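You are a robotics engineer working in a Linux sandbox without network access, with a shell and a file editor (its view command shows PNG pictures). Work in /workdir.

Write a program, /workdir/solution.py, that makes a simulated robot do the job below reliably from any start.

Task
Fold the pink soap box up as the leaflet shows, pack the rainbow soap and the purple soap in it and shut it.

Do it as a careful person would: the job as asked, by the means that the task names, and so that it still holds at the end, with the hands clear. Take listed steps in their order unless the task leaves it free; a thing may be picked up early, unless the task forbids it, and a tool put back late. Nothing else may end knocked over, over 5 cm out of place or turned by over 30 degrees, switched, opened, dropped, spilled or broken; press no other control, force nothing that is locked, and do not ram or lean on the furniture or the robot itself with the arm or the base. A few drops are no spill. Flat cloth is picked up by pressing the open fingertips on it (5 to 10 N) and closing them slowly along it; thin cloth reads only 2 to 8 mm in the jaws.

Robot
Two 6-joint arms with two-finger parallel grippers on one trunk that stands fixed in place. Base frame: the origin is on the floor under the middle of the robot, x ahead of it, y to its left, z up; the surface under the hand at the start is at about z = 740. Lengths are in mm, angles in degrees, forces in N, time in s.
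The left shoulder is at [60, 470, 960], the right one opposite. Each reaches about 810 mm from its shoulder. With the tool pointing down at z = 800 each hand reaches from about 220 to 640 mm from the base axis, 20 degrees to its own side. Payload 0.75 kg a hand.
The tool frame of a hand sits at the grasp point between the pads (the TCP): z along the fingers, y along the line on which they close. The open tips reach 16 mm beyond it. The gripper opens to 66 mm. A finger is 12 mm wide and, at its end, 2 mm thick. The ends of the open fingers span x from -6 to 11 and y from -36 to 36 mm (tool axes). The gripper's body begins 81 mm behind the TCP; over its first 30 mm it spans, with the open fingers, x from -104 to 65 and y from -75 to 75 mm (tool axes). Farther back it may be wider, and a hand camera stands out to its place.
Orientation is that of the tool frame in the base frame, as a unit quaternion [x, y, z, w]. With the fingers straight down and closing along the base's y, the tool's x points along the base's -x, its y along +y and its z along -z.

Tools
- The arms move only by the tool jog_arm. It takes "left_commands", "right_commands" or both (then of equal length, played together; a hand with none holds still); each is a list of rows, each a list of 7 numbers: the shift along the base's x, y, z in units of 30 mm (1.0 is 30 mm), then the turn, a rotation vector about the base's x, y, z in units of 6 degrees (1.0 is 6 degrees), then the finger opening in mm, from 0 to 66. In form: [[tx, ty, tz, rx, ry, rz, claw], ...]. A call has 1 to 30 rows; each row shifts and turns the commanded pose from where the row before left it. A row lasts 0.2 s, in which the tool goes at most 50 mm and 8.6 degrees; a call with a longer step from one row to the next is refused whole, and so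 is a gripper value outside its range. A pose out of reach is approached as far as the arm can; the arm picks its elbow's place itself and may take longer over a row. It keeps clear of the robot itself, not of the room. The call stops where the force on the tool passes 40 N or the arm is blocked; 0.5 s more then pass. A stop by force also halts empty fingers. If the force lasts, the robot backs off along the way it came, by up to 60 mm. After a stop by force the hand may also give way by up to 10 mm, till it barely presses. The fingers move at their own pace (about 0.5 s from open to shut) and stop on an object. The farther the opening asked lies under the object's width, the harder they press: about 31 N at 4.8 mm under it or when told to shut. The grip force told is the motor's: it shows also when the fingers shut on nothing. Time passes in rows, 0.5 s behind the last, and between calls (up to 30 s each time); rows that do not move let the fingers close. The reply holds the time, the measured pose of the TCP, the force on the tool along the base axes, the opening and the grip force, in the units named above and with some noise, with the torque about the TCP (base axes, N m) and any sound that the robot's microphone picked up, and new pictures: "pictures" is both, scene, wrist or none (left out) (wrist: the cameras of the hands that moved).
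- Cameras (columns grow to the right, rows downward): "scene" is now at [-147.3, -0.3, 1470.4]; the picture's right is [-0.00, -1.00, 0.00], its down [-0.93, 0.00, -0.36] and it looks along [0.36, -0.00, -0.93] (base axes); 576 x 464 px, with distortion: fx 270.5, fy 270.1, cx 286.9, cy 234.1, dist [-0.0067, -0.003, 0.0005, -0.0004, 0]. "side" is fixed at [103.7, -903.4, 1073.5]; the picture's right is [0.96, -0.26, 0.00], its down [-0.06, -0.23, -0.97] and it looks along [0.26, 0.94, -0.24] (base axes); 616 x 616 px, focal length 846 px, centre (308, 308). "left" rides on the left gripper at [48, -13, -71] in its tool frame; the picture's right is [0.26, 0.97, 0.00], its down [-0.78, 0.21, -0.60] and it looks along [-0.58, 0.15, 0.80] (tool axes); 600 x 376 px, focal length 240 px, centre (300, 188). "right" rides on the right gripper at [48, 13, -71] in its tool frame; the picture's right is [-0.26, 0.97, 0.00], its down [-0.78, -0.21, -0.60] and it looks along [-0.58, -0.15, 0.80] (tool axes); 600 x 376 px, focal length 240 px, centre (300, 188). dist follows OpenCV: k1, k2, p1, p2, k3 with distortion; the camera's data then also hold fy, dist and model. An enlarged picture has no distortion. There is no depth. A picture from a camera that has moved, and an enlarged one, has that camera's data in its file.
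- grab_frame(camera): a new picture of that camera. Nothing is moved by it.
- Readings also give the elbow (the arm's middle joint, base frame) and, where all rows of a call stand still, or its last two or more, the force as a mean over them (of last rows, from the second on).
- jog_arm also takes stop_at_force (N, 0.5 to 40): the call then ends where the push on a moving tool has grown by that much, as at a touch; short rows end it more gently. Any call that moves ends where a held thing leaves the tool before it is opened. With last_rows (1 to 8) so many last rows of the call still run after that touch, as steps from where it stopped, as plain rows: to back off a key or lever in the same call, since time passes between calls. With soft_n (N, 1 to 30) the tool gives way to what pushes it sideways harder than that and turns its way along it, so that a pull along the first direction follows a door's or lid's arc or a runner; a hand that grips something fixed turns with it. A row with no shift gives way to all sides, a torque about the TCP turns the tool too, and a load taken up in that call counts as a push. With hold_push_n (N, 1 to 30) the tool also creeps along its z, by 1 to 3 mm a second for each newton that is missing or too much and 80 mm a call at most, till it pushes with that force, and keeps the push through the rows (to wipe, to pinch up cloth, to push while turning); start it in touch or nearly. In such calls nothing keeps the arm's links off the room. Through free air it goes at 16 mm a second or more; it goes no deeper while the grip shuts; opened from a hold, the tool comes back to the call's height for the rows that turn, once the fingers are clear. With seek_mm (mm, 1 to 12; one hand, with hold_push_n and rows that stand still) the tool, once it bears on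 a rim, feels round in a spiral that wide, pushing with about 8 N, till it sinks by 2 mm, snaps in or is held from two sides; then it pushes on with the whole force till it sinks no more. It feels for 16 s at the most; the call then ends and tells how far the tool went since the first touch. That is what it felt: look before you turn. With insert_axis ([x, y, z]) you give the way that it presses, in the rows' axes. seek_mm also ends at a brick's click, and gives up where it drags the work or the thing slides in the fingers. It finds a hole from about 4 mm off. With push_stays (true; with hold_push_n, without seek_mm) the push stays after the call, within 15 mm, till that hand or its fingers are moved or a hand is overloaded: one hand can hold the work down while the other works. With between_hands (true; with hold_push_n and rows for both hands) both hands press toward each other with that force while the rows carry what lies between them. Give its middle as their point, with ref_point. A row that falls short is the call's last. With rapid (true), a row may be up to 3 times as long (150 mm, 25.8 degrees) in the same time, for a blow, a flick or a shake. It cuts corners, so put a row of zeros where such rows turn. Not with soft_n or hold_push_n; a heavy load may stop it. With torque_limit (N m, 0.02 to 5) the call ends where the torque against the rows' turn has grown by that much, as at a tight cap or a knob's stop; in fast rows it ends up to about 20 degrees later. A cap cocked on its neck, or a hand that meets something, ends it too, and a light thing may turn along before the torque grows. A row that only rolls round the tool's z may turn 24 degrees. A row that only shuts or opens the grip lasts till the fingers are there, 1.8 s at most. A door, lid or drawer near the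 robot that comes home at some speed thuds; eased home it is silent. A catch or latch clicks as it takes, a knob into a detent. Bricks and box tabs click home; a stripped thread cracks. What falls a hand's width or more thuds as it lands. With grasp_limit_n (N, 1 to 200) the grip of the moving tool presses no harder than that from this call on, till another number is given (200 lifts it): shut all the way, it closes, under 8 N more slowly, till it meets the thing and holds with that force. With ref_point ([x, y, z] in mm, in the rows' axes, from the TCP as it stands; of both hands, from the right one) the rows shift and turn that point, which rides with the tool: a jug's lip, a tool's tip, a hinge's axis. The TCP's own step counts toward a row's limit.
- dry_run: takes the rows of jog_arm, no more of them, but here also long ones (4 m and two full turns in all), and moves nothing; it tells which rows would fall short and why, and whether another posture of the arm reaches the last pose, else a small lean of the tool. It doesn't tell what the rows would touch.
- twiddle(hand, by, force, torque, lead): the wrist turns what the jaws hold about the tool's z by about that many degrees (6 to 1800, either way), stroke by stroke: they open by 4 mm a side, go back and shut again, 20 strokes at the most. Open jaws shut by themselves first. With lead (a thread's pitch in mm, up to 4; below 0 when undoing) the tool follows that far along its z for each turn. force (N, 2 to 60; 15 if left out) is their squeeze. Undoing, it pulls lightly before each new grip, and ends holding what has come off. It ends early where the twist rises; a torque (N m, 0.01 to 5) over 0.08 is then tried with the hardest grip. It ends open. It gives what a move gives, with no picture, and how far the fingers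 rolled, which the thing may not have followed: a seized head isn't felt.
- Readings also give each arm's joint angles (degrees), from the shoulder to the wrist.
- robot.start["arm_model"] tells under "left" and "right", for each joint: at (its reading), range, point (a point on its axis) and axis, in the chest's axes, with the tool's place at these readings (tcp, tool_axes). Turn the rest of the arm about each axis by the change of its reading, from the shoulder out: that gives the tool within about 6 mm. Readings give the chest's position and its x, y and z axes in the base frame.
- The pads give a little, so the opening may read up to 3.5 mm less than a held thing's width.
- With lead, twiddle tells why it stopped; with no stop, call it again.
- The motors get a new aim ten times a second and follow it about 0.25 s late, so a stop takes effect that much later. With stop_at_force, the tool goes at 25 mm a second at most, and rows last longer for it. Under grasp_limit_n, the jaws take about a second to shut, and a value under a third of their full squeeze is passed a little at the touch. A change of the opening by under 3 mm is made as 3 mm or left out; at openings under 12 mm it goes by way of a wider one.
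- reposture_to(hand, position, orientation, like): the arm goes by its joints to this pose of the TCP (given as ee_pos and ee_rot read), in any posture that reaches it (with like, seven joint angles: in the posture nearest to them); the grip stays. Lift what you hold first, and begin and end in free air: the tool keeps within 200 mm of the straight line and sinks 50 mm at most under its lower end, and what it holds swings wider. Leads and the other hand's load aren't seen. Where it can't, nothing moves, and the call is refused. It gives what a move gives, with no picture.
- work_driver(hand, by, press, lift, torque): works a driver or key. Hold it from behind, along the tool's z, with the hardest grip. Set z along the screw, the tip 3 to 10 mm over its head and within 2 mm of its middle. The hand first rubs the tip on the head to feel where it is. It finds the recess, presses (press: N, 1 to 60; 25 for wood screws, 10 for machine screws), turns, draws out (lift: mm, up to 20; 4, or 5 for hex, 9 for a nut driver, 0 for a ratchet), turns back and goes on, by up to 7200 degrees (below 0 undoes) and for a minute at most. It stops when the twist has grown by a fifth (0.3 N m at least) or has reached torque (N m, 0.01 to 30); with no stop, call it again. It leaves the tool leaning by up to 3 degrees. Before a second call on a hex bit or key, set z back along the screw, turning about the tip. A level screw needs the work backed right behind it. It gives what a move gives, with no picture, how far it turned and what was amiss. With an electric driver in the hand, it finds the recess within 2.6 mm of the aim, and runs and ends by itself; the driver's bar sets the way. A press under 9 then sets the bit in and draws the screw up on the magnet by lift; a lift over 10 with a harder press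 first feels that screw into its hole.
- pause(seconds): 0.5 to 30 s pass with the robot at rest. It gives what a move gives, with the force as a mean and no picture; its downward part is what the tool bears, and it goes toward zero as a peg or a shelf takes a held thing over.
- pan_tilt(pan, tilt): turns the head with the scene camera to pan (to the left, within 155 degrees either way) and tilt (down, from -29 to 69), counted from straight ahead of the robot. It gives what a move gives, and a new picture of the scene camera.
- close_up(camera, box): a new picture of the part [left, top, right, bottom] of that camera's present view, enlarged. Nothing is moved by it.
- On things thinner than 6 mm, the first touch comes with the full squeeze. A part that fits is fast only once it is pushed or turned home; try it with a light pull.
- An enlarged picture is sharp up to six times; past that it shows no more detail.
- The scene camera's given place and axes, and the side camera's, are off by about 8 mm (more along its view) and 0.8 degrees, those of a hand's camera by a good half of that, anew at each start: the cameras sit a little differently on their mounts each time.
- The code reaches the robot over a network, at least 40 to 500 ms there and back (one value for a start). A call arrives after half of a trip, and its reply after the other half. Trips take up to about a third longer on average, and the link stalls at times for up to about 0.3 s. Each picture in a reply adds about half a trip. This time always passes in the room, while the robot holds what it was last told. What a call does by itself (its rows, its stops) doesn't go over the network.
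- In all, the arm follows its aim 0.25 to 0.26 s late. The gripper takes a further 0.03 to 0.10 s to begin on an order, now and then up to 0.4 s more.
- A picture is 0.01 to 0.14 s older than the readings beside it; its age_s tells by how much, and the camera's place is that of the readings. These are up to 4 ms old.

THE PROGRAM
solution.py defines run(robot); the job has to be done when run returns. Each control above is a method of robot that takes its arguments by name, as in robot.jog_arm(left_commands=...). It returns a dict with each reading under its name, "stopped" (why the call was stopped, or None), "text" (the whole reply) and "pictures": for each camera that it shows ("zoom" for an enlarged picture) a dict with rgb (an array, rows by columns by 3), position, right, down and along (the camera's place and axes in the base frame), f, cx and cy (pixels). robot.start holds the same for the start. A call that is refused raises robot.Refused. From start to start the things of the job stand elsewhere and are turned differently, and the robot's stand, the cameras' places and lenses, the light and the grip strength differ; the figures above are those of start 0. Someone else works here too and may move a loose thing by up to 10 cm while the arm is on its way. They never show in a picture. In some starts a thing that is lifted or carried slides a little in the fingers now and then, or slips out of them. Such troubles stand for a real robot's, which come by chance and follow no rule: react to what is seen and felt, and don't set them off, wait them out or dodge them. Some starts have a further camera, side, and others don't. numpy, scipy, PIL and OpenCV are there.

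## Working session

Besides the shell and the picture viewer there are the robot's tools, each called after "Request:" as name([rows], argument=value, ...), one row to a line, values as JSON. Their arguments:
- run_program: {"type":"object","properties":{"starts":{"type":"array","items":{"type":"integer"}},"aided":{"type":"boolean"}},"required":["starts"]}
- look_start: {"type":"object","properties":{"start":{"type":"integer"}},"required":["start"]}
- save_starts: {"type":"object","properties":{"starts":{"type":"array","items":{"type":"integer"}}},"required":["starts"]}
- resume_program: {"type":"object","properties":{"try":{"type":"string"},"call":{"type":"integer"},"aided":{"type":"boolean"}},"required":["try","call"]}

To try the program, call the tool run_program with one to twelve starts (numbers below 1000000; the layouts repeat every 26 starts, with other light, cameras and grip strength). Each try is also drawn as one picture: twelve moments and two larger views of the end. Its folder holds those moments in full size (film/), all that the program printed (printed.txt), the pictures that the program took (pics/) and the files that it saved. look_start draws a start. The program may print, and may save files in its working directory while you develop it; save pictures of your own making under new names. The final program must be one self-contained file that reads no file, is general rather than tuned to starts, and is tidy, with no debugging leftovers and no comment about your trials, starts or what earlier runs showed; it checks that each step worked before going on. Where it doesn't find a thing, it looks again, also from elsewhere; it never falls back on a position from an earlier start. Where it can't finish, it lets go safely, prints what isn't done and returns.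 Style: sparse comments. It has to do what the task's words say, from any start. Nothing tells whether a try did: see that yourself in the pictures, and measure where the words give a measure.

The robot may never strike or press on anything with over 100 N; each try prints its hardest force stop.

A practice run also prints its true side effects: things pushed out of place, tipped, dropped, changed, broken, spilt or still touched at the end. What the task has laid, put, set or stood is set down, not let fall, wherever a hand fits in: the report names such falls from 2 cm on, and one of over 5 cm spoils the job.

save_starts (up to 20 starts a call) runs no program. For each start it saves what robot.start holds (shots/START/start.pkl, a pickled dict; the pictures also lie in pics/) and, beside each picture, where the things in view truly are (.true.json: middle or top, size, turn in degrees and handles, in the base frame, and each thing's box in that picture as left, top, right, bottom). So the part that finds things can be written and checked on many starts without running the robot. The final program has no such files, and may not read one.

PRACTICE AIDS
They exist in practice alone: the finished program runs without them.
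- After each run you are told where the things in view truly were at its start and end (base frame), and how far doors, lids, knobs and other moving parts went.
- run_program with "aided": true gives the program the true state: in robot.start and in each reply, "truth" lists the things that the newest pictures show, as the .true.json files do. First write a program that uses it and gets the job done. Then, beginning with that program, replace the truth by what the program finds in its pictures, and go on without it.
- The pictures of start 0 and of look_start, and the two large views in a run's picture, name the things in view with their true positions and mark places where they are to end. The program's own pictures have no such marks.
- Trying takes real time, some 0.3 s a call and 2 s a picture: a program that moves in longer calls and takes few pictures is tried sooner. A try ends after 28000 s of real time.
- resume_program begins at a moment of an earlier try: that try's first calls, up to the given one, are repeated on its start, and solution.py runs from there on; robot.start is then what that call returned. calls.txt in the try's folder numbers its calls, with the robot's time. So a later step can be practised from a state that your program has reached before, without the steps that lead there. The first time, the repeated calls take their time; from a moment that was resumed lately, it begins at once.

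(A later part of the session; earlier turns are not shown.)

```bash
cd /workdir; cat src/b_vision.py src/c_calib.py
```

```text
class View:
    def __init__(self, picture):
        self.rgb, self.f = picture["rgb"], picture["f"]
        self.centre = vec(picture["cx"], picture["cy"]) - 0.5
        axes = np.stack([picture["right"], picture["down"], picture["along"]], 1)
        self.pose = Pose(picture["position"], Rotation.from_matrix(axes).as_matrix())
        smooth = cv2.GaussianBlur(self.rgb.astype(np.float32), (0, 0), 0.7)
        self.light = smooth.mean(2)
        self.red = smooth[..., 0] + smooth[..., 2] - 2 * smooth[..., 1]
        r, g, b = np.moveaxis(np.log(cv2.blur(smooth, (3, 3)) + 8), 2, 0)
        self.magenta, self.warm = r + b - 2 * g, r - b
        self.pink = (self.magenta > 0.15) & (self.warm > 0.05) & (self.light > 40)

    def pixels(self, local):
        return self.centre + self.f * local[..., :2] / np.maximum(local[..., 2:], 1)

    def project(self, points):
        return self.pixels(self.pose.inv()(points))

    def on_level(self, uv, z):
        ray = self.pose.R @ np.r_[(uv - self.centre) / self.f, 1]
        return self.pose.p + ray * (z - self.pose.p[2]) / ray[2]


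def sample(image, uv):
    uv = uv.astype(np.float32)
    return cv2.remap(image.astype(np.float32), uv[..., 0], uv[..., 1], cv2.INTER_LINEAR, borderValue=np.nan)


def finger_corners(view, light, mount):
    """The two end corners of each open finger, from a picture with a light ground behind them."""
    found = []
    for y in (-33, 33):
        uv = view.pixels(mount.inv()(TIP + [[5, y, 0], [-5, y, 0], [0, y, -16]]))
        u, v = uv[:2].mean(0).astype(int) - 50
        patch = cv2.resize(light[v:v + 100, u:u + 100], None, fx=4, fy=4, interpolation=cv2.INTER_CUBIC)
        dark, bright = np.percentile(patch, [5, 65])
        _, labels, stats, _ = cv2.connectedComponentsWithStats((patch < dark + 0.45 * (bright - dark)).astype(np.uint8))
        points = (np.argwhere(labels == 1 + stats[1:, 4].argmax())[:, ::-1] + 0.5) / 4 - 0.5 + (u, v)
        along = unit(uv[0] - uv[1])
        out = vec(along[1], -along[0])
        out *= np.sign(out @ (uv[0] - uv[2]))
        for direction in (out + 0.9 * along, out - 0.3 * along):
            reach = points @ direction
            found.append(points[reach > reach.max() - 0.25].mean(0))
    return np.array(found)


# The blank in its own frame: x along the box, y toward the lid, origin under the middle of the floor.
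CARD = 2.9
RIM = [(65.8, 208.1), (77.3, 180.5), (82.6, 180.5), (82.6, 173.5), (110.4, 163.1), (110.4, 124.6), (103.2, 110.4),
       (95.3, 100), (83.1, 93.6), (82.6, 87.6), (86.5, 87.6), (90.1, 92.3), (111, 92.3), (120.9, 73), (120.9, 48.2),
       (122.7, 48.2), (122.7, -48.2), (120.9, -48.2), (120.9, -73.3), (111, -93), (90.1, -93), (87, -88), (84, -88),
       (81.1, -127.8), (65.1, -127.8), (63.3, -130.4), (31.9, -130.4), (30.2, -127.8)]
OUTLINE = np.array(RIM + [(-x, y) for x, y in RIM[::-1]])


def mirrored(*half):
    return list(half) + [(-x, y) for x, y in half[::-1]]


class Panel:
    def __init__(self, parent, crease, outward, corners):
        self.parent, self.crease, self.out = parent, vec(*crease, CARD / 2), vec(*outward, 0)
        self.corners = np.array(corners, float)
        self.axis = cross(self.out, UP)
        self.length = ((self.corners - crease) @ outward).max()


PANELS = {
    "floor": Panel(None, (0, 0), (0, 1), mirrored((86.5, 51.5), (86.5, -51.5))),
    "front wall": Panel("floor", (0, -51.5), (0, -1), mirrored((87, -51.5), (87, -88))),
    "wall top": Panel("front wall", (0, -88), (0, -1), mirrored((84, -88), (84, -94.5))),
    "inner wall": Panel("wall top", (0, -94.5), (0, -1), mirrored((83.5, -94.5), (81.1, -127.8))),
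    "back wall": Panel("floor", (0, 51.5), (0, 1), mirrored((86.5, 87.6), (86.5, 51.5))),
    "lid": Panel("back wall", (0, 87.6), (0, 1), mirrored((82.5, 180.5), (82.5, 87.6))),
    "lid flap": Panel("lid", (0, 180.5), (0, 1), mirrored((65.8, 208.1), (77.3, 180.5))),
}
for hand, s in (("left", -1), ("right", 1)):
    flip = vec(s, 1)
    PANELS[f"{hand} side"] = Panel("floor", (86.5 * s, 0), (s, 0),
                                   flip * [(86.5, 48.2), (122.7, 48.2), (122.7, -48.2), (86.5, -48.2)])
    PANELS[f"{hand} lid wing"] = Panel("lid", (82.3 * s, 140), (s, 0), flip * [
        (82.3, 173.5), (110.4, 163.1), (110.4, 124.6), (103.2, 110.4), (95.3, 100), (82.3, 93.6)])
    for end, t in (("front", -1), ("back", 1)):
        PANELS[f"{hand} {end} ear"] = Panel(f"{hand} side", (105 * s, 48.2 * t), (0, t), vec(s, t) * [
            (90.1, 48.2), (90.1, 92.6), (111, 92.6), (120.9, 73), (120.9, 48.2)])


def panel_frames(pose, angles):
    """For each panel, the pose that takes its place in the flat blank to where it is now."""
    frames = {"floor": pose}
    for name, panel in PANELS.items():
        if panel.parent:
            frames[name] = frames[panel.parent] * Pose((0, 0, 0)).swung(panel.crease, panel.axis, angles.get(name, 0))
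    return frames


def edge_samples(polygon, step=3.0, z=CARD):
    """Points along a clockwise polygon, with the edge's direction and its outward normal."""
    rows = []
    for a, b in zip(polygon, np.roll(polygon, -1, 0)):
        length, (dx, dy) = np.linalg.norm(b - a), unit(b - a)
        if length > 8:
            rows += [(*(a + t * vec(dx, dy)), z, dx, dy, 0, -dy, dx, 0) for t in np.arange(2, length - 2, step)]
    return np.array(rows).reshape(-1, 3, 3)


def top_view(view, image, z, cell):
    x, y = np.meshgrid(np.arange(0, 800, cell), np.arange(-600, 600, cell), indexing="ij")
    return sample(image, view.project(np.stack([x, y, np.full_like(x, z)], -1)))


def find_blank(view, cell=3.0):
    """Rough pose of the flat blank by matching its outline; dark parts may hide it."""
    bright = np.percentile(view.light, 75)
    score = np.where(view.pink, 1.0, np.where(view.light < 0.5 * bright, 0.0, -1.0))
    top = np.nan_to_num(top_view(view, score, TABLE + CARD, cell))
    half = int(235 / cell)
    top = np.pad(top, half)
    best = (0.0, None)
    for yaw in range(-180, 180, 3):
        shape = np.zeros((2 * half + 1, 2 * half + 1), np.float32)
        corners = OUTLINE @ turn(UP, yaw)[:2, :2].T / cell + half
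        cv2.fillPoly(shape, [np.round(corners[:, ::-1] * 16).astype(np.int32)], 1, shift=4)
        margin = cv2.dilate(shape, np.ones((9, 9))) - shape
        match = cv2.matchTemplate(top, shape - margin, cv2.TM_CCORR) / shape.sum()
        i, j = np.unravel_index(match.argmax(), match.shape)
        if match[i, j] > best[0]:
            best = (match[i, j], flat_pose(i * cell, j * cell - 600, yaw))
    return best


def match_edges(view, placed, samples, reach):
    """Where the card ends, searched across each edge. Placed is the model's pose in the camera frame."""
    local = placed(samples[:, 0])
    uv = view.pixels(local)
    tangent = view.pixels(local + 0.1 * samples[:, 1] @ placed.R.T) - uv
    normal = np.c_[-tangent[:, 1], tangent[:, 0]] / (np.linalg.norm(tangent, axis=1)[:, None] + 1e-9)
    normal *= np.sign(((view.pixels(local + 0.1 * samples[:, 2] @ placed.R.T) - uv) * normal).sum(1))[:, None]
    steps = np.arange(-reach - 6, reach + 6.1, 0.5)
    line = uv[:, None] + normal[:, None] * steps[:, None]
    red, light, pink = (sample(image, line) for image in (view.red, view.light, view.pink))
    bright = light[:, 10:-14] - light[:, 14:-10]
    drop = red[:, 10:-14] - red[:, 14:-10] + 0.3 * np.maximum(bright, 0)
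    clean = (pink[:, 6:-18] > 0.5) & (pink[:, 24:] < 0.5) & (light[:, 24:] > 0.45 * light[:, 6:-18])
    drop = np.where(clean & np.isfinite(drop), drop, 0)
    i, j = np.arange(len(uv)), drop.argmax(1).clip(1, drop.shape[1] - 2)
    before, peak, after = drop[i, j - 1], drop[i, j], drop[i, j + 1]
    shift = steps[12:-12][j] + 0.5 * np.clip((after - before) / (2 * (2 * peak - before - after) + 1e-6), -0.5, 0.5)
    return uv + normal * shift[:, None], normal, (peak > 8) & (local[:, 2] > 20)


def fit_edges(view, guess, samples, spread, reaches=(30, 20, 12, 8, 5, 3, 3)):
    """Refines a world pose. Gives it, the number of edge points that agree, and their information."""
    pose, prior = guess, np.diag(1 / np.r_[spread[:3], np.radians(spread[3:])] ** 2)
    to_camera = view.pose.inv()
    for reach in reaches:
        seen, normal, valid = match_edges(view, to_camera * pose, samples, reach)
        if valid.sum() < 15:
            return guess, 0, np.zeros((6, 6))
        seen, normal = seen[valid], normal[valid]
        for _ in range(4):
            world = pose(samples[valid, 0])
            local = to_camera(world)
            error = ((view.pixels(local) - seen) * normal).sum(1)
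            slope = view.f / local[:, 2:] * np.c_[normal, -(normal * local[:, :2]).sum(1) / local[:, 2]] @ view.pose.R.T
            J = np.c_[slope, np.cross(world - pose.p, slope)]
            weight = 1 / (1 + (error / max(0.6, reach / 5)) ** 2) / max(1, reach / 4) ** 2
            information = J.T @ (J * weight[:, None])
            pose = pose.step(-np.linalg.solve(information + prior, J.T @ (weight * error) + prior @ guess.to(pose)))
    return pose, int((np.abs(error) < 1).sum()), information


def camera_mount(arm, view):
    return arm.fk(arm.q)[0].inv() * view.pose


def reachable(arm, pose):
    q, miss = arm.ik(pose * Pose(-TIP), arm.goal)
    return miss < 1 and q[2] > 0.3 and abs(q[4]) > 0.3


def viewpoint(arm, point, R, distance):
    """A pose from which the hand's camera sees the point clear of the fingers."""
    pose = Pose(point - R @ (vec(45, 0, -87) + distance * unit((-0.35, 0, 1))), R)
    pose.p[2] = max(pose.p[2], TABLE + 90)
    pose.p[0] = np.clip(pose.p[0], 270, 450)
    for _ in range(25):
        if reachable(arm, pose):
            return pose
        pose = pose.shifted(0, 10 * arm.sign, 0)
    return None


def calibrate(rig, blank):
    """Fits joint zeros and camera mounts of both arms to pictures of the blank. Gives the blank's pose."""
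    samples, shots, fingers = edge_samples(OUTLINE), [], []
    for arm in rig.arms:
        s, views = arm.sign, []
        for heading, lean, roll in ((50, 5, 0), (90, 35, 0), (90, 40, 80), (100, 20, 30), (10, 30, 0),
                                    (10, 35, -70), (50, 40, -80), (60, 10, 50)):
            pose = viewpoint(arm, blank((0, 20, 0)), aim(-s * heading, lean, -s * roll), 230)
            if pose is None:
                continue
            rig.move(arm, pose, speed=35, claw=66, free=True)
            view = rig.grab(arm.name)
            views.append(view)
            found, count, information = fit_edges(view, blank, samples, vec(20, 20, 10, 4, 4, 5),
                                                  (45, 30, 20, 12, 8, 5, 3, 3))
            if count > 90:
                spread = np.linalg.inv(information + 1e-4 * np.eye(6)) * 0.4 ** 2
                spread += np.diag(np.r_[[0.7] * 3, np.radians([0.15] * 3)] ** 2)
                shots.append((arm, arm.q, arm.side, camera_mount(arm, view), view.pose.inv() * found,
                              np.linalg.cholesky(np.linalg.inv(spread)).T))
        mount = camera_mount(arm, view)
        fingers.append((view, mount, finger_corners(view, np.percentile([v.light for v in views], 80, axis=0), mount)))
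        rig.move(arm, rest_pose(arm), speed=40, free=True)
    corners = TIP + [[x, y, 0] for y in (-33, 33) for x in (5, -5)]

    def unpack(x):
        cals = [Arm.CAL_MEAN + Arm.CAL_SD * part for part in np.split(x[3:], 2)]
        return flat_pose(blank.p[0] + x[0], blank.p[1] + x[1], blank.yaw + x[2] / 3), dict(zip(rig.arms, cals))

    def errors(x):
        pose, cals = unpack(x)
        parts = [weight @ pose.to(arm.camera(mount, q, side, cals[arm]) * seen)
                 for arm, q, side, mount, seen, weight in shots]
        for cal, (view, mount, seen) in zip(cals.values(), fingers):
            camera = mount.step(np.r_[cal[14:17], np.radians(cal[17:])])
            parts.append((view.pixels(camera.inv()(corners)) - seen).ravel() / 0.5)
        return np.concatenate(parts + [x[3:]])

    fit = least_squares(errors, np.zeros(3 + 2 * len(Arm.CAL_SD)), loss="soft_l1", f_scale=2.5)
    pose, cals = unpack(fit.x)
    for arm in rig.arms:
        arm.cal = cals[arm]
    LOG("calib", len(shots), fit.cost, pose.p, pose.yaw, [a.cal for a in rig.arms], fit.fun[6 * len(shots):][:16])  #DEV
    return pose


def rest_pose(arm):
    return Pose([300, 330 * arm.sign, 940], aim(-30 * arm.sign, 10))


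def look(rig, arm):
    """A picture from the hand's camera, placed by the calibrated arm."""
    view = rig.grab(arm.name)
    view.pose = arm.camera(camera_mount(arm, view))
    return view


def placed(point, R, on_tool=(0, 0, 0)):
    """The hand's pose that puts a point of the tool, counted from the finger ends, at a place."""
    return Pose(point - R @ np.array(on_tool, float), R)
```

```bash
cd /workdir; cat src/e_job.py; cat dev/harness.py dev/build.py dev/last.sh
```

```text
def heading_of(direction):
    return np.degrees(np.arctan2(direction[1], direction[0]))


def inside(points, polygon):
    contour = np.asarray(polygon, np.float32)[:, :2].copy()
    return np.array([cv2.pointPolygonTest(contour, (float(x), float(y)), True) for x, y in np.asarray(points)[:, :2]])


class Crease:
    """Where to put one finger's end to fold a panel up from a flat one. Places are (outward, up) from the crease."""

    def __init__(self, box, name, along, lean, roll, opening, length=None):
        panel = PANELS[name]
        self.out, self.lean, self.opening = box.R @ panel.out, lean, opening
        self.origin = box((panel.crease + along * np.abs(panel.axis)) * (1, 1, 0))
        self.length = length or panel.length
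        self.R = aim(heading_of(-self.out), lean, roll)
        self.finger = vec(0, np.sign(self.R[:, 1] @ self.out) * opening / 2, 0)

    def vector(self, u, z):
        return u * self.out + z * UP

    def pose(self, u, z, lean=None):
        R = self.R if lean is None else turn(cross(UP, self.out), lean - self.lean) @ self.R
        return placed(self.origin + self.vector(u, z), R, self.finger)

    def place(self, arm):
        d = arm.pose(self.finger) - self.origin
        return vec(d @ self.out, d[2])

    def touching(self, angle, z):
        """How far out the finger's end is, at height z, when the finger bears on the panel's outside."""
        half, s, c = CARD / 2, sind(angle), cosd(angle)
        on_edge = self.length * c + half * s - (half + self.length * s - half * c - z) * np.tan(np.radians(self.lean + 4.5))
        return max(on_edge, ((z - half) * c + half) / s)


class Job:
    def __init__(self, rig):
        self.rig, self.left, self.right = rig, rig.left, rig.right
        self.angles = {}

    def relocate(self, arm):
        flat = [name for name, frame in panel_frames(Pose((0, 0, 0)), self.angles).items() if frame.R[2, 2] > 0.999]
        samples = edge_samples(OUTLINE)
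        samples = samples[np.max([inside(samples[:, 0], PANELS[name].corners) for name in flat], 0) > -1]
        pose, count, _ = fit_edges(look(self.rig, arm), self.box, samples, vec(15, 15, 1.5, 0.4, 0.4, 5))
        self.box = flat_pose(*pose.p[:2], pose.yaw)
        LOG("box", arm.name, self.box.p, self.box.yaw, count)  #DEV

    def drag(self, poses):
        """Both hands press on the flat blank, far apart, and slide it through the poses."""
        rig, middle = self.rig, poses[len(poses) // 2]
        spots = np.array([(x, y, CARD) for x in range(-110, 111, 5) for y in range(-115, 200, 5)])
        spots = spots[inside(spots, OUTLINE) > 12]
        offset = middle(spots) - middle((0, 30, 0))
        paths = []
        for arm in rig.arms:
            spot = spots[np.argmax(np.minimum(arm.sign * offset[:, 1], 115) - 2 * np.abs(offset[:, 0]))]
            R = aim(-90 * arm.sign, 22)
            paths.append([Pose(pose(spot) + (0, 0, 2), R) for pose in [self.box, *poses]])
        lifted = lambda index, z: [[path[index].shifted(0, 0, z)] for path in paths]
        rig.move_both(*lifted(0, 25), speed=35, claw=0, free=True)
        rig.move_both(*lifted(0, 0), speed=6)
        rig.move_both(*lifted(0, 0), load=-8 * UP)
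        rig.move_both(*[path[1:] for path in paths], speed=10)
        rig.move_both(*lifted(-1, 60), speed=15, load=np.zeros(3))
        self.box = poses[-1]

    def other(self, arm):
        return self.right if arm is self.left else self.left

    def hold(self, arm, point, R, force=26):
        pose = Pose(self.box(point) + 5 * abs(R[2, 0]) * UP, R)
        self.rig.travel(arm, pose.shifted(0, 0, 70), pose.shifted(0, 0, 15), claw=0)
        self.rig.send({arm: arm.rows([pose], 4) + arm.stay(4, load=-force * UP)})

    def let_go(self, arm, rise=70):
        pose = arm.target
        self.rig.send({arm: arm.stay(3, load=np.zeros(3)) + arm.rows([pose.shifted(0, 0, 8), pose.shifted(0, 0, rise)], 20)})

    def pry(self, arm, crease, push, radius, angle):
        """Lifts a flat panel by friction on its cut edge and keeps it up until the crease has taken a set."""
        rig, holder, length, low = self.rig, self.other(arm), crease.length, 2 * sind(crease.lean)
        down, height = holder.load, radius * sind(angle)
        rig.move(arm, crease.pose(length + 5, 9), speed=12, claw=crease.opening, free=True)
        rig.move(arm, crease.pose(length + 3.5, low), speed=3, load=-4 * UP)
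        rows = arm.rows([crease.pose(length, low)], 1.5, load=crease.vector(-4, -4))
        rows += arm.stay(4, load=crease.vector(-push, -3))
        rig.send({arm: rows, holder: holder.stay(len(rows), load=down + crease.vector(0.5 * push, 0))})
        for z in np.arange(0.25, 1.8, 0.15) * height:
            a = np.degrees(np.arcsin(min(z, crease.place(arm)[1] + 5, height) / radius))
            force = crease.vector(-push * cosd(a) - 3 * sind(a), 3 * cosd(a) - push * sind(a))
            rig.move(arm, crease.pose(length - radius * (1 - cosd(a)), low + z), load=force)
            if crease.place(arm)[1] > 0.92 * height:
                break
        rig.robot.pause(seconds=2)
        TRUTH("held", arm.name)  #DEV
        rows = arm.rows([crease.pose(length + 2, 0.6 * height)], 3, load=np.zeros(3))
        rig.send({arm: rows + arm.rows([crease.pose(length + 9, 8)], 6), holder: holder.stay(3, load=down)})

    def overfold(self, arm, crease, angle, force, seconds):
        """Gets under a panel that stands a little open, and folds it far over for a while."""
        rig, length, radius = self.rig, crease.length, 0.67 * crease.length
        rig.move(arm, crease.pose(length + 6, 8), crease.pose(length + 4, 0), speed=6, load=-2 * UP)
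        rows = []
        for a in np.r_[12:90:7, 90:angle:8, angle]:
            z = np.clip(length * sind(a) - 5 - 0.1 * a, 0, radius) if a < 90 else CARD / 2 * (1 - cosd(a)) + radius * sind(a)
            load = crease.vector(-force * sind(max(a, 90)), force * cosd(max(a, 90)))
            rows += arm.rows([crease.pose(crease.touching(a, z), z)], 6, load=load)
        rig.send({arm: rows})
        LOG("over", crease.place(arm), (crease.touching(a, z), z), arm.force); TRUTH("over", arm.name)  #DEV
        rig.robot.pause(seconds=seconds)
        TRUTH("held", arm.name)  #DEV
        rig.move(arm, crease.pose(-0.3 * length, length), crease.pose(0, length + 25), speed=10, load=np.zeros(3))

    def on_panel(self, name, grip, **angles):
        """The hand's pose for a grip that is given in the flat blank, with some creases at other angles."""
        return panel_frames(self.box, {**self.angles, **{k.replace("_", " "): v for k, v in angles.items()}})[name] * grip

    def fold_ear(self, arm, hand, end, top=146, seconds=7):
        """Takes the ear by its faces and turns it about its crease, which also keeps the side upright."""
        rig, name, side = self.rig, f"{hand} {end} ear", f"{hand} side"
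        up, out = PANELS[side].out, PANELS[name].out
        grip = Pose(PANELS[name].crease + 33 * out + 2.5 * up, turn(cross(out, up), 15) @ np.c_[-out, cross(up, out), -up])
        at = lambda angle, rise=0: self.on_panel(name, grip.shifted(rise * up), **{name: angle, side: 83})
        rig.travel(arm, at(0, 45), at(0, 25), claw=26)
        rig.send({arm: arm.rows([at(0)], 6) + arm.stay(4, claw=0)})
        LOG("grip", arm.width, arm.force); TRUTH("gripped", arm.name)  #DEV
        rig.move(arm, *[at(angle) for angle in np.linspace(0, top, 12)[1:]], speed=9)
        LOG("turned", arm.width, arm.force); TRUTH("turned", arm.name)  #DEV
        rig.robot.pause(seconds=seconds)
        rows = arm.rows([at(angle) for angle in np.linspace(top, 90, 5)[1:]], 9) + arm.stay(2, claw=20)
        rig.send({arm: rows + arm.rows([at(90, 45)], 12)})
        self.angles[name] = 86

    def wall_grip(self, name, along, depth=14):
        panel = PANELS[name]
        point = panel.crease + along * np.abs(panel.axis) + (panel.length - depth) * panel.out
        return [Pose(point, np.c_[k * panel.axis, k * UP, -panel.out]) for k in (1, -1)]

    def carry(self, arm, name, goal):
        """Slides the box to a pose by one of its walls."""
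        rig, start = self.rig, self.box
        boxes = [start.step(start.to(goal) * k) for k in np.linspace(0, 1, 7)]
        paths = [[panel_frames(box, self.angles)[name] * grip for box in boxes] for grip in self.wall_grip(name, 0)]
        roll = lambda path: max(9 if q is None else abs(q[5]) for q in map(arm.solve, path))
        path = min(paths, key=roll)
        rig.travel(arm, path[0].shifted(0, 0, 50), path[0] * Pose((0, 0, -24)), claw=26)
        rig.send({arm: arm.rows([path[0]], 6) + arm.stay(4, claw=0)})
        rig.move(arm, *path[1:], speed=10)
        rig.send({arm: arm.stay(2, claw=26) + arm.rows([path[-1] * Pose((0, 0, -60))], 15)})
        self.box = goal

    def straddle(self, crease, outer, inner):
        """The hand's pose and opening that put its two finger ends at two places."""
        du, dz = np.subtract(outer, inner)
        R = turn(cross(UP, crease.out), np.degrees(np.arctan2(-dz, du)) - crease.lean) @ crease.R
        return Pose(crease.origin + crease.vector(*np.add(outer, inner) / 2), R), float(np.hypot(du, dz))


import pickle, base64, traceback
np.set_printoptions(precision=1, suppress=True, linewidth=200)
_LOG = []
class Proxy:
    def __init__(s, robot, n):
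        s._r, s.n, s.start, s.Refused, s.truth, s.t = robot, n, robot.start, robot.Refused, {}, 0
        s.note(robot.start)
    def note(s, r):
        t = r.get('truth'); t = t['things'] if isinstance(t, dict) else t
        s.t = r.get('t', s.t)
        if t and r.get('pictures'): s.truth = {x['name'].replace('pink soap box ', ''): x for x in t}
    def __getattr__(s, name):
        def call(**k):
            s.n += 1
            r = getattr(s._r, name)(**k); s.note(r); s.last = r
            if name == 'jog_arm' and any(w in r['text'] for w in ('short', 'itself', 'reach', 'clear')): LOG('TEXT', [l[:200] for l in r['text'].split('\n') if not l.startswith(('left_','right_','t:','chest','head'))][:3])
            return r
        return call
PX = None
def fmt(a):
    if isinstance(a, (float, np.floating)): return f'{a:.1f}'
    if isinstance(a, (list, tuple)): return '[' + ' '.join(map(fmt, a)) + ']'
    if isinstance(a, dict): return '{' + ' '.join(f'{k}:{fmt(v)}' for k, v in a.items()) + '}'
    return str(a)
def LOG(*a):
    with open('log.txt', 'a') as f: f.write(f'#{PX.n} ' + ' '.join(map(fmt, a)) + '\n')
def short(n): return ''.join(w[0] for w in n.split()).upper() if n not in ('lid',) else 'LID'
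def TRUTH(tag='', cam=None):
    if cam: PX.grab_frame(camera=cam)
    T = PX.truth; b = T.get('pink soap box')
    LOG(tag, 'T', {short(n): x['now'] for n, x in T.items() if abs(x.get('now', 0) - SEEN.get(n, 0)) > 0.9}, b and [*b['centre'], b['yaw'], b['tilt']])
    SEEN.update({n: x['now'] for n, x in T.items() if abs(x.get('now', 0) - SEEN.get(n, 0)) > 0.9})
SEEN = {}
def ZOOM(cam, P, half):
    c = CAMS[cam]; v = View(c); u = v.project(np.array(P, float)); r = v.f * half / v.pose.inv()(P)[2]
    H, W = c['rgb'].shape[:2]; a = H / W; u = np.clip(u, [r, r * a], [W - r, H - r * a])
    return PX.close_up(camera=cam, box=[float(u[0] - r), float(u[1] - r * a), float(u[0] + r), float(u[1] + r * a)])
CAMS = {}
def enc(o):
    if isinstance(o, Pose): return ('Pose', o.p, o.R)
    if isinstance(o, Arm): return ('Arm', o.name)
    if isinstance(o, dict): return {k: enc(v) for k, v in o.items()}
    if isinstance(o, list): return [enc(v) for v in o]
    return o
def dec(o, rig=None):
    if isinstance(o, tuple) and o and isinstance(o[0], str) and o[0] == 'Pose': return Pose(o[1], o[2])
    if isinstance(o, tuple) and o and isinstance(o[0], str) and o[0] == 'Arm': return getattr(rig, o[1])
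    if isinstance(o, dict): return {k: dec(v, rig) for k, v in o.items()}
    if isinstance(o, list): return [dec(v, rig) for v in o]
    return o
def CHECK(name, job):
    rig = job.rig
    cams = {k: {**v, 'rgb': v['rgb'].shape} for k, v in CAMS.items()}
    pickle.dump((PX.n, [enc(a.__dict__) for a in rig.arms], enc({k: v for k, v in job.__dict__.items() if k != 'rig'}), cams), open(f'ck_{name}.pkl', 'wb'))
    LOG('checkpoint', name, 't', PX.t)
def run(robot):
    global PX
    if RESUME:
        n, arms, state, cams = pickle.loads(base64.b64decode(RESUME))
        PX = Proxy(robot, n); rig = Rig.__new__(Rig); rig.robot = PX
        rig.left, rig.right = rig.arms = [Arm.__new__(Arm), Arm.__new__(Arm)]
        for a, d in zip(rig.arms, arms): a.strain = np.zeros(6); a.__dict__.update(dec(d))
        CAMS.update({k: {**v, 'rgb': np.zeros(v['rgb'], np.uint8)} for k, v in cams.items()})
        job = Job(rig); job.__dict__.update(dec(state, rig))
    else:
        PX = Proxy(robot, 0); job = Job(Rig(PX)); CAMS.update({k: v for k, v in robot.start['pictures'].items() if k in ('side', 'scene')})
    try:
        experiment(job)
    except Exception:
        LOG(traceback.format_exc()[-900:]); print('EXC')
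def ang(n, cam='left'):
    if cam: PX.grab_frame(camera=cam)
    return PX.truth.get(n, {}).get('now', -99)
def TIPZOOM(arm, finger, half=45):
    mount = Pose([48, -13 * arm.sign, -71], np.array([[.26 * arm.sign, .97, 0], [-.78, .21 * arm.sign, -.6], [-.58, .15 * arm.sign, .8]]).T)
    l = mount.inv()(TIP + finger); u = vec(300, 188) + 240 * l[:2] / l[2]
    return PX.close_up(camera=arm.name, box=[float(u[0] - half), float(u[1] - half * .63), float(u[0] + half), float(u[1] + half * .63)])
import sys,glob,base64,pickle,os
src=''.join(open(f).read() for f in sorted(glob.glob('/workdir/src/*.py')))
if 'class Job' not in src: src+='\n\nclass Job:\n    def __init__(s,rig): s.rig=rig\n'
ck=open(sys.argv[2],'rb').read() if len(sys.argv)>2 else b''
open('/workdir/solution.py','w').write(src+open('/workdir/dev/harness.py').read()+open(sys.argv[1]).read()+f'\nRESUME={base64.b64encode(ck)!r}\n')
compile(open('/workdir/solution.py').read(),'s','exec')
if ck: print('resume call',pickle.loads(ck)[0])
d=$(ls -d /workdir/runs/* | tail -1); echo $d; cat $d/log.txt
```

```bash
cd /workdir; for f in dev/shut_ok.py dev/pre.py dev/lid.py; do echo "### $f"; cat $f; done
```

```text
### dev/shut_ok.py
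def truthbox(job,cam):
    TRUTH('',cam);b=PX.truth['pink soap box'];job.box=flat_pose(b['centre'][0]+2.5,b['centre'][1]-(2 if cam=='left' else 4),b['yaw'])
def heard():return [l for l in PX.last['text'].split('\n') if 'heard' in l]
def lidpose(job,b,l,d,lean):
    c=Crease(job.box,'back wall',0,lean,180,0);a=b+l
    e,n=vec(cosd(a),sind(a)),vec(sind(a),-cosd(a))
    E=vec(0,1.45)+36.1*vec(cosd(b),sind(b))+94*e+1.45*n
    x=vec(cosd(lean),-sind(lean));f=vec(sind(lean-22),cosd(lean-22))
    p=E-d*f+5*x if f@n<0 else E-d*e+5*x*np.sign(x@n)
    return c.pose(*p),c.vector(*-n)
def lpush(job,S,F=3,H=0,verbose=True):
    rig=job.rig;L,R=rig.arms;back=job.box.R[:,1]
    for s0,s1 in zip(S,S[1:]):
        rows=[]
        for t in(.33,.66,1):
            p,n=lidpose(job,*(np.array(s0)+t*np.subtract(s1,s0)));rows+=L.rows([p],6,load=F*n-back*(3 if s1[0]<35 else H))
        rig.send({L:rows})
        if verbose:state(job,s1)
    return p
def state(job,tag):
    L,R=job.rig.arms;B=job.box
    LOG(tag,'L',B.R.T@(L.pose.p-L.target.p),B.R.T@L.force,'R',B.inv()(R.pose.p),B.R.T@R.force,heard());TRUTH('','side')
RROLL=90
def rpose(job,y,z,lean):return Pose(job.box((0,y-2,z)),aim(job.box.yaw+90,lean,RROLL))
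def raise3(job):
    rig=job.rig;L,R=rig.arms;c=Crease(job.box,'back wall',0,36,180,0)
    rig.travel(L,c.pose(165,70),c.pose(158,14),claw=40);rig.move(L,c.pose(145,5),c.pose(131,5),speed=4,load=c.vector(-1,0));TRUTH('in','side')
    lpush(job,[(4,5,10,36),(14,10,12,38),(30,14,15,38),(50,16,22,40),(70,16,28,40),(88,18,32,40),(88,28,34,40)],verbose=False);TRUTH('up','side')
    rig.send({R:R.stay(3,load=np.zeros(3))+R.rows([R.target.shifted(0,0,8),Pose(job.box((0,-60,55)),R.target.R)],8)})
    rig.move(R,rpose(job,-70,50,28),rpose(job,-66,25,28),speed=10,free=True,claw=0);rig.move(R,rpose(job,-53,25,28),speed=4);state(job,'stop')
    lpush(job,[(88,28,34,40),(88,45,36,42),(86,60,38,45),(84,73,40,45)],F=6)
    CHECK('stop',job)
def tuck(job):
    rig=job.rig;L,R=rig.arms;back=job.box.R[:,1]
    ZOOM('side',job.box((0,0,40)),110)
    rig.move(R,rpose(job,-60,28,26),rpose(job,-60,44,22),speed=5);state(job,'raised')
    for y,z,F,D in((-52,44,2,0),(-47,41,7,3),(-42,39,10,4),(-39,38,10,4)):
        rows=R.rows([rpose(job,y,z,22)],3,load=F*back-D*UP)
        rig.send({R:rows,L:L.stay(len(rows),load=-(2+.5*F)*back-(6+.3*F)*UP)});state(job,y)
    ZOOM('side',job.box((0,0,40)),110);CHECK('pushed',job)
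    lpush(job,[(84,73,40,45),(84,78,40,45),(85,82,40,45),(86,85,40,45)],F=14,H=3)
    ZOOM('side',job.box((0,0,40)),110)
    rig.send({R:R.rows([rpose(job,-46,44,24),rpose(job,-60,50,26),rpose(job,-62,25,28),rpose(job,-53,25,28)],5,load=np.zeros(3)),L:L.stay(3,load=-12*UP)});state(job,'R off')
    p=lpush(job,[(86,85,40,45),(89,93,40,45)],F=16)
    CHECK('down',job);PX.pause(seconds=5)
    rig.move(R,rpose(job,-90,40,28),rpose(job,-120,100,28))
    for z in(10,90):
        rig.move(L,p.shifted(0,0,z),load=np.zeros(3),speed=6);state(job,z)
    PX.pause(seconds=20);TRUTH('later','side');LOG({short(n):x['now'] for n,x in PX.truth.items() if 'now' in x})
    ZOOM('side',job.box((0,30,50)),150)
def where(job,tag,cam='right'):
    TRUTH(tag,cam);b=PX.truth['pink soap box'];B=flat_pose(*b['centre'][:2],b['yaw'])
    LOG([(n,B.inv()(x['centre']),x['yaw']-b['yaw']) for n,x in PX.truth.items() if n in('rainbow soap','purple soap')])
def soaps(job):
    rig=job.rig;L,R=rig.arms
    rig.travel(L,rest_pose(L));TRUTH('','side');T=dict(PX.truth)
    for name,x in(('rainbow soap',-35),('purple soap',35)):
        t=T[name];soap=Pose((t['centre'][0]+0.5,t['centre'][1]-2,770),turn(UP,t['yaw']+180))
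        grip=Pose((0,0,-12),aim(0,18))
        a=soap*grip
        rig.travel(R,a.shifted(0,0,70),a.shifted(0,0,25),claw=66)
        rig.send({R:R.rows([a],5)+R.stay(4,claw=0)},grasp_limit_n=200)
        rig.move(R,a.shifted(0,0,60),speed=15);TRUTH('lifted','right');LOG(R.pose.inv()(PX.truth[name]['centre']))
        b=job.box*Pose((x,3,CARD+24),turn(UP,90))*grip
        rig.move(R,*R.route(b.shifted(0,0,60)),speed=25);where(job,'above');LOG(R.pose.inv()(PX.truth[name]['centre']),R.pose.p-R.target.p)
        rig.move(R,b.shifted(0,0,10),b.shifted(0,0,0),speed=6);where(job,'down');LOG(R.pose.p-R.target.p,R.force)
        rig.send({R:R.stay(2,claw=57)+R.rows([b.shifted(0,0,60)],10)});where(job,'off')
def experiment(job):
    rig=job.rig;L,R=rig.arms
    job.carry(L,'left side',flat_pose(345,55,-25));truthbox(job,'left');rig.move(L,L.target.shifted(60,130,20));truthbox(job,'right')
    soaps(job);truthbox(job,'left')
    pose=Pose(job.box((0,-8,CARD+24+2.5)),aim(job.box.yaw+90,32,180))
    rig.travel(R,pose.shifted(0,0,60),pose.shifted(0,0,15),claw=60);rig.send({R:R.rows([pose],4)+R.stay(4,load=-18*UP)})
    CHECK('ready',job);where(job,'held')
    raise3(job);tuck(job)
### dev/pre.py
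def truthbox(job,cam):
    TRUTH('',cam);b=PX.truth['pink soap box'];job.box=flat_pose(b['centre'][0]+2.5,b['centre'][1]-(2 if cam=='left' else 4),b['yaw'])
def lidtip(a,r=62,length=120.5,lean=38):
    e,n=vec(cosd(a),sind(a)),vec(sind(a),-cosd(a));f=vec(sind(lean-24),cosd(lean-24))
    E=vec(0,1.45)+length*e+1.45*n
    if f@n<0:
        p=E-min((E[1]-4)/f[1],(length-r)*min(1,.25+a/90))*f
    else:p=vec(0,1.45)+r*e+1.45*n
    return p,n
def sweep(job,arm,c,angles,F=4,r=lambda a:62):
    rows=[]
    for a in angles:
        p,n=lidtip(a,r(a));rows+=arm.rows([c.pose(*(p+(2,0)))],8,load=c.vector(*(-F*n)))
    job.rig.send({arm:rows});LOG('sweep',a,c.place(arm),p,job.box.R.T@arm.force)
def precrease(job):
    rig=job.rig;L,R=rig.arms;Rh=aim(job.box.yaw+90,32,180)
    C=lambda lean,w:Crease(job.box,'lid',0,lean,-90,w,120.5)
    rig.travel(L,C(12,40).pose(135,60),claw=40);job.hold(R,(0,63,CARD),Rh);truthbox(job,'left')
    job.pry(L,C(12,40),9,120.5,36);TRUTH('pried','left')
    assert ang('lid',None)>8
    c=C(38,0);rig.move(L,c.pose(140,15),claw=0);rig.move(L,c.pose(128,4),speed=6)
    sweep(job,L,c,np.arange(12,91,6));TRUTH('up','side');PX.pause(seconds=2)
    sweep(job,L,c,[80,70,60,50,44],0);TRUTH('rest','side')
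    job.let_go(R,25);rig.move(R,R.target.shifted(job.box.R@vec(0,-60,0)));job.hold(R,(0,-37,CARD),Rh);CHECK('stage1',job)
    stage2(job)
def stage2(job):
    rig=job.rig;L,R=rig.arms;c=Crease(job.box,'lid',0,38,-90,0,120.5)
    r=lambda a:np.interp(a,(70,120),(62,50))
    for A in(np.arange(50,91,8),np.arange(96,121,8),np.arange(128,153,8),[160,166,171]):
        sweep(job,L,c,A,6,r);TRUTH('over','side')
    PX.pause(seconds=5);TRUTH('held','side');ZOOM('side',job.box((0,50,30)),150)
    sweep(job,L,c,np.arange(160,80,-10),0,r);TRUTH('rest','side');CHECK('stood',job)
def flatten(job,seconds=5):
    rig=job.rig;L,R=rig.arms;c=Crease(job.box,'lid',0,0,0,0,120.5);c=Crease(job.box,'lid',0,0,-90,0,120.5)
    rig.move(L,L.target.shifted(job.box.R@vec(0,25,60)),c.pose(20,150,10),c.pose(-42,145),c.pose(-42,103),free=True)
    P=[c.pose(-20,103),c.pose(10,100)]+[c.pose(88*cosd(a)-3*sind(a),4+88*sind(a)) for a in(70,55,40,25,12,0)]
    rig.move(L,*P,speed=10);rig.move(L,load=-8*UP);TRUTH('flat','side');PX.pause(seconds=seconds)
    rig.move(L,c.pose(88,70),load=np.zeros(3),speed=10);TRUTH('rest','side');CHECK('flattened',job)
ROLLR=[22,90]
NOTCH={'A+':(100,97.5,200),'A-':(-100,97.5,-20),'F+':(89,-98,135),'F-':(-89,-98,45)}
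def cage(job,pair,goal,gap=1.5):
    rig=job.rig;start=job.box;boxes=[start.step(start.to(goal)*k) for k in np.linspace(0,1,7)]
    def at(box,out,z):
        P=[]
        for arm,n in zip(rig.arms,pair):
            x,y,h=NOTCH[n];P.append([Pose(box((x-out*cosd(h),y-out*sind(h),z)),aim(-80,8,-90) if arm.sign>0 else aim(62,ROLLR[0],ROLLR[1]))])
        return P
    for arm,p in zip(rig.arms,at(start,25,50)):rig.travel(arm,p[0],claw=0)
    rig.move_both(*at(start,16,8),speed=12,free=True);rig.move_both(*at(start,14,0),speed=3,load=-5*UP)
    rig.move_both(*at(start,gap,0),speed=4);TRUTH('caged','left')
    path=[at(b,gap,0) for b in boxes[1:]]
    rig.move_both([p[0][0] for p in path],[p[1][0] for p in path],speed=10);LOG([a.pose.p-a.target.p for a in rig.arms],[a.force for a in rig.arms]);TRUTH('slid','left')
    rig.move_both(*at(goal,10,0),speed=5);rig.move_both(*at(goal,25,70),speed=15,load=np.zeros(3))
    truthbox(job,'left')
### dev/lid.py
def pinch(job,arm,c,steps,speed=3,squeeze=0,limit=200,truth=True):
    rows=[]
    for a,b in zip(steps,steps[1:]):
        a,b=np.array(a,float),np.array(b,float)
        for k in np.linspace(0,1,int(np.abs(a-b)[:4].max()/speed)+2)[1:]:
            s=a+k*(b-a);p,w=job.straddle(c,s[:2],s[2:4])
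            rows+=arm.rows([p],10,claw=np.clip(w-squeeze,0,66),load=c.vector(*s[4:]))
    try:job.rig.send({arm:rows},grasp_limit_n=limit)
    except Slipped:pass
    h=vec(0,arm.width/2,0)*np.sign(c.finger[1]);f=lambda p:vec((p-c.origin)@c.out,p[2]-740)
    LOG(vec(*steps[-1]),'O',f(arm.pose(h)),'I',f(arm.pose(-h)),'F',vec(arm.force@c.out,arm.force[2]),PX.last[f'{arm.name}_grip_force'])
    if truth:TRUTH('',arm.name)
def truthbox(job,cam):
    TRUTH('',cam);b=PX.truth['pink soap box'];job.box=flat_pose(b['centre'][0]+2.5,b['centre'][1]-(2 if cam=='left' else 4),b['yaw'])
def lidpose(job,b,l,d,lean):
    c=Crease(job.box,'back wall',0,lean,0,0);a=b+l
    e,n=vec(cosd(a),sind(a)),vec(sind(a),-cosd(a))
    E=vec(0,1.45)+36.1*vec(cosd(b),sind(b))+94*e+1.45*n
    x=vec(cosd(lean),-sind(lean))
    f=vec(sind(lean-22),cosd(lean-22))
    if f@n<0: p=E-d*f+5*x
    else: p=E-d*e+(5*x*np.sign(x@n))
    return c.pose(*p),c.vector(*-n)

def heard():return [l for l in PX.last['text'].split('\n') if 'heard' in l]
def unflap(job,goal):
    rig=job.rig;L,R=rig.arms
    c=Crease(job.box,'lid flap',0,0,-90,50)
    P=lambda u,z:c.pose(u+50,z)
    rig.move(L,L.target.shifted(0,0,60),load=np.zeros(3));rig.travel(L,P(-22,70),P(-22,36),claw=50)
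    for u in(3,7,10,13,16,19):
        rig.move(L,P(-10,33),P(-2,25),P(u,20),speed=5,load=c.vector(8,-2));PX.pause(seconds=1);a=ang('lid flap','side')
        rig.move(L,P(-2,27),P(-16,36),speed=6,load=np.zeros(3));b=ang('lid flap','side');LOG(u,a,b)
        if b<goal:break
    rig.move(L,L.target.shifted(0,0,40))

def horn(job,w=15,back=0):
    R=aim(job.box.yaw+90,35,ROLL);return Pose(job.box((0,-46.8,30.5)),R)*Pose((0,0,-back))
def push(job,S,verbose=True,extra=0):
    rig=job.rig;L,R=rig.arms;c=Crease(job.box,'back wall',0,40,0,0)
    for k,(s0,s1) in enumerate(zip(S,S[1:])):
        rows=[]
        for t in(.33,.66,1):
            p,n=lidpose(job,*(np.array(s0)+t*np.subtract(s1,s0)));rows+=L.rows([p],6,load=(3+extra)*n+(c.vector(-3,0) if s1[0]<35 else 0))
        rig.send({L:rows})
        if verbose:LOG(s1,L.pose.p-p.p,L.force,heard());TRUTH('','side')
    return p
def raise_lid(job):
    rig=job.rig;L,R=rig.arms;c=Crease(job.box,'back wall',0,40,0,0)
    rig.travel(L,c.pose(150,70),c.pose(142,12),claw=40);rig.move(L,c.pose(140,5),c.pose(131,5),speed=3,load=c.vector(-1,0));TRUTH('in','side')
    push(job,[(4,5,10,40),(14,10,12,40),(30,14,15,40),(50,16,22,40),(70,16,28,38),(88,18,30,34),(90,28,30,32)],False);TRUTH('up','side')
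    rig.send({R:R.stay(3,load=np.zeros(3))+R.rows([R.target.shifted(0,0,8),horn(job,back=30)],8)})
    rig.send({R:R.stay(1,claw=28)+R.rows([horn(job)],5)+R.stay(2,claw=15)});LOG('horn',R.width,R.force,R.pose.p-R.target.p);TRUTH('','side')
    CHECK('horn',job)
def shut(job):
    rig=job.rig;L,R=rig.arms
    p=push(job,[(90,28,30,32),(90,55,30,30),(90,66,30,29),(90,72,30,29),(90,77,30,29),(90,82,30,29)]);ZOOM('side',job.box((0,0,30)),110)
    rig.send({R:R.stay(1,claw=20)+R.rows([horn(job,back=12),horn(job,back=12).shifted(job.box.R@vec(0,-80,15))],6)});LOG(heard());TRUTH('R off','side')
    p=push(job,[(90,82,30,29),(90,87,30,22),(90,92,30,20)])
    CHECK('down',job);ZOOM('side',job.box((0,0,30)),110)
    for F in(8,14):
        rig.move(L,p,p,p,load=-F*UP);LOG(F,L.pose.p-p.p,L.force,heard());TRUTH('','side')
    PX.pause(seconds=6)
    for z in(8,90):
        rig.move(L,p.shifted(0,0,z),load=np.zeros(3),speed=6);LOG(z,L.force,heard());TRUTH('rest','side')
    ZOOM('side',job.box((0,30,50)),150)
ROLL=90

def flap(job):
    rig=job.rig;L,R=rig.arms;TRUTH('','left')
    c=Crease(job.box,'lid flap',-20,12,-90,40)
    S=[0,(38,3,-18,28,0,0),(14,3,-42,28,-3,0),(14,7,-42,18,-8,-1),(15,12,-40,8,-8,-5),(13,14,-38,3,-8,-14),(6,18,-38,3,-6,-18),(1.5,20,-38,3,-4,-18)]
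    S[0]=(*c.place(L),*(c.place(L)+(-39,8)),0,0)
    for k in range(len(S)-1):pinch(job,L,c,S[k:k+2],4,truth=k>3)
    PX.pause(seconds=4);TRUTH('held','left')
    rig.move(L,L.target.shifted(0,0,15),L.target.shifted(0,0,80),load=np.zeros(3),speed=10,claw=40);TRUTH('rest','left')
def wing(job,hand,B,spot,R_hold,roll,angle):
    rig=job.rig;L,R=rig.arms
    job.carry(L,'left side',B);truthbox(job,'left');rig.move(L,L.target.shifted(0,100,10))
    C=lambda w=40:Crease(job.box,f"{hand} lid wing",4,12,roll,w)
    rig.travel(L,C().pose(45,60),claw=40);job.hold(R,spot,R_hold);truthbox(job,'left')
    job.pry(L,C(),15,28,45);L.claw=22;job.overfold(L,C(22),angle,4,4);TRUTH('rest','left')
    assert ang(f'{hand} lid wing',None)>70
    rig.move(L,L.target.shifted(0,60,40));job.let_go(R);rig.travel(R,rest_pose(R));truthbox(job,'left')
def soaps(job):
    rig=job.rig;L,R=rig.arms
    rig.travel(L,rest_pose(L));TRUTH('','side');T=dict(PX.truth)
    for name,x in(('rainbow soap',-33),('purple soap',37)):
        t=T[name];soap=Pose((t['centre'][0]+2.6,t['centre'][1]-5,770),turn(UP,t['yaw']+180))
        grip=Pose((0,0,-12),aim(0,18))
        a=soap*grip;b=job.box*Pose((x,0,CARD+24))*grip
        rig.travel(R,a.shifted(0,0,70),a.shifted(0,0,25),claw=66)
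        rig.send({R:R.rows([a],5)+R.stay(4,claw=0)},grasp_limit_n=200)
        rig.move(R,a.shifted(0,0,60),speed=15)
        rig.move(R,*R.route(b.shifted(0,0,60)),speed=25)
        rig.move(R,b.shifted(0,0,10),b.shifted(0,0,0),speed=6)
        rig.send({R:R.stay(2,claw=57)+R.rows([b.shifted(0,0,60)],10)})

LROLL=-90
def chain(b,l,d,lean):
    a=b+l;e,n=vec(cosd(a),sind(a)),vec(sind(a),-cosd(a))
    E=vec(0,1.45)+36.1*vec(cosd(b),sind(b))+94*e+1.45*n;f=vec(sind(lean-24),cosd(lean-24))
    return (E-d*f if f@n<0 else E-d*e),n
def lpose(job,b,l,d,lean,w):
    c=Crease(job.box,'back wall',0,lean,LROLL,w);p,n=chain(b,l,d,lean);j=vec(cosd(lean),-sind(lean))
    return c.pose(*(p+(w+2*(n@j>0))*j)),c.vector(*-n)
def lpush(job,S,F=3,H=0,verbose=True,R_rows=None):
    rig=job.rig;L,R=rig.arms;c=Crease(job.box,'back wall',0,40,0,0)
    for s0,s1 in zip(S,S[1:]):
        rows=[]
        for t in(.25,.5,.75,1):
            s=np.array(s0)+t*np.subtract(s1,s0);p,n=lpose(job,*s);rows+=L.rows([p],6,claw=s[4],load=F*n+c.vector(-3 if s1[0]<35 else -H,0))
        with suppress(Slipped):rig.send({L:rows})
        if verbose:LOG(s1,job.box.R.T@(L.pose.p-p.p),job.box.R.T@L.force);TRUTH('','side')
    return p
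def rpose(job,y,z,lean):return placed(job.box((0,y,z)),aim(job.box.yaw+90,lean,180),(5,0,0))
def raise2(job):
    rig=job.rig;L,R=rig.arms;c=Crease(job.box,'back wall',0,38,LROLL,0)
    rig.travel(L,c.pose(170,70),c.pose(165,12),claw=0);rig.move(L,c.pose(150,4),c.pose(130,4),speed=4,load=c.vector(-1,0));TRUTH('in','side')
    lpush(job,[(4,5,12,38,0),(14,10,13,38,0),(30,14,16,38,0),(50,16,23,38,0),(70,16,30,38,0),(88,18,35,35,0),(90,28,37,32,0)],verbose=False);TRUTH('up','side')
    rig.send({R:R.stay(3,load=np.zeros(3))+R.rows([R.target.shifted(0,0,8),rpose(job,-62,52,31)],8)})
    rig.move(R,rpose(job,-62,30,31),rpose(job,-53,28,31),speed=6,claw=50);TRUTH('stop','side')
    lpush(job,[(90,28,37,32,0),(90,45,37,30,30),(90,55,38,28,64),(90,62,39,34,64),(90,68,39,32,62)])
    CHECK('straddle',job)
def tuck(job):
    rig=job.rig;L,R=rig.arms;back=job.box.R[:,1]
    ZOOM('side',job.box((0,0,40)),110)
    rig.move(R,rpose(job,-68,32,28),rpose(job,-68,53,16),speed=8,free=True)
    for y,z,F in((-58,53,0),(-52,52,5),(-46,50,10),(-38,49,13)):
        rows=R.rows([rpose(job,y,z,16)],3,load=F*back)
        with suppress(Slipped):rig.send({R:rows,L:L.stay(len(rows),load=-F*back-3*UP)})
        LOG(y,job.box.R.T@(R.pose.p-R.target.p),job.box.R.T@R.force,job.box.R.T@(L.pose.p-L.target.p));TRUTH('','side')
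    ZOOM('side',job.box((0,0,40)),110)
    rig.move(R,rpose(job,-39,44,18),speed=3,load=11*back-2*UP);TRUTH('','side')
    lpush(job,[(90,68,39,32,62),(90,74,40,32,63),(90,80,41,32,64)],F=12,H=10)
    ZOOM('side',job.box((0,0,40)),110)
    rig.send({R:R.rows([rpose(job,-50,46,20),rpose(job,-90,70,25)],6,load=np.zeros(3)),L:L.stay(3,load=-8*UP)});TRUTH('R off','side')
    p=lpush(job,[(90,80,41,32,64),(90,92,41,24,62)],F=14)
    CHECK('down',job);PX.pause(seconds=5)
    for z in(8,90):
        rig.move(L,p.shifted(0,0,z),load=np.zeros(3),speed=6,claw=66);LOG(z,L.force,heard());TRUTH('rest','side')
    PX.pause(seconds=15);TRUTH('later','side');LOG({short(n):x['now'] for n,x in PX.truth.items() if 'now' in x})
    ZOOM('side',job.box((0,30,50)),150)
```

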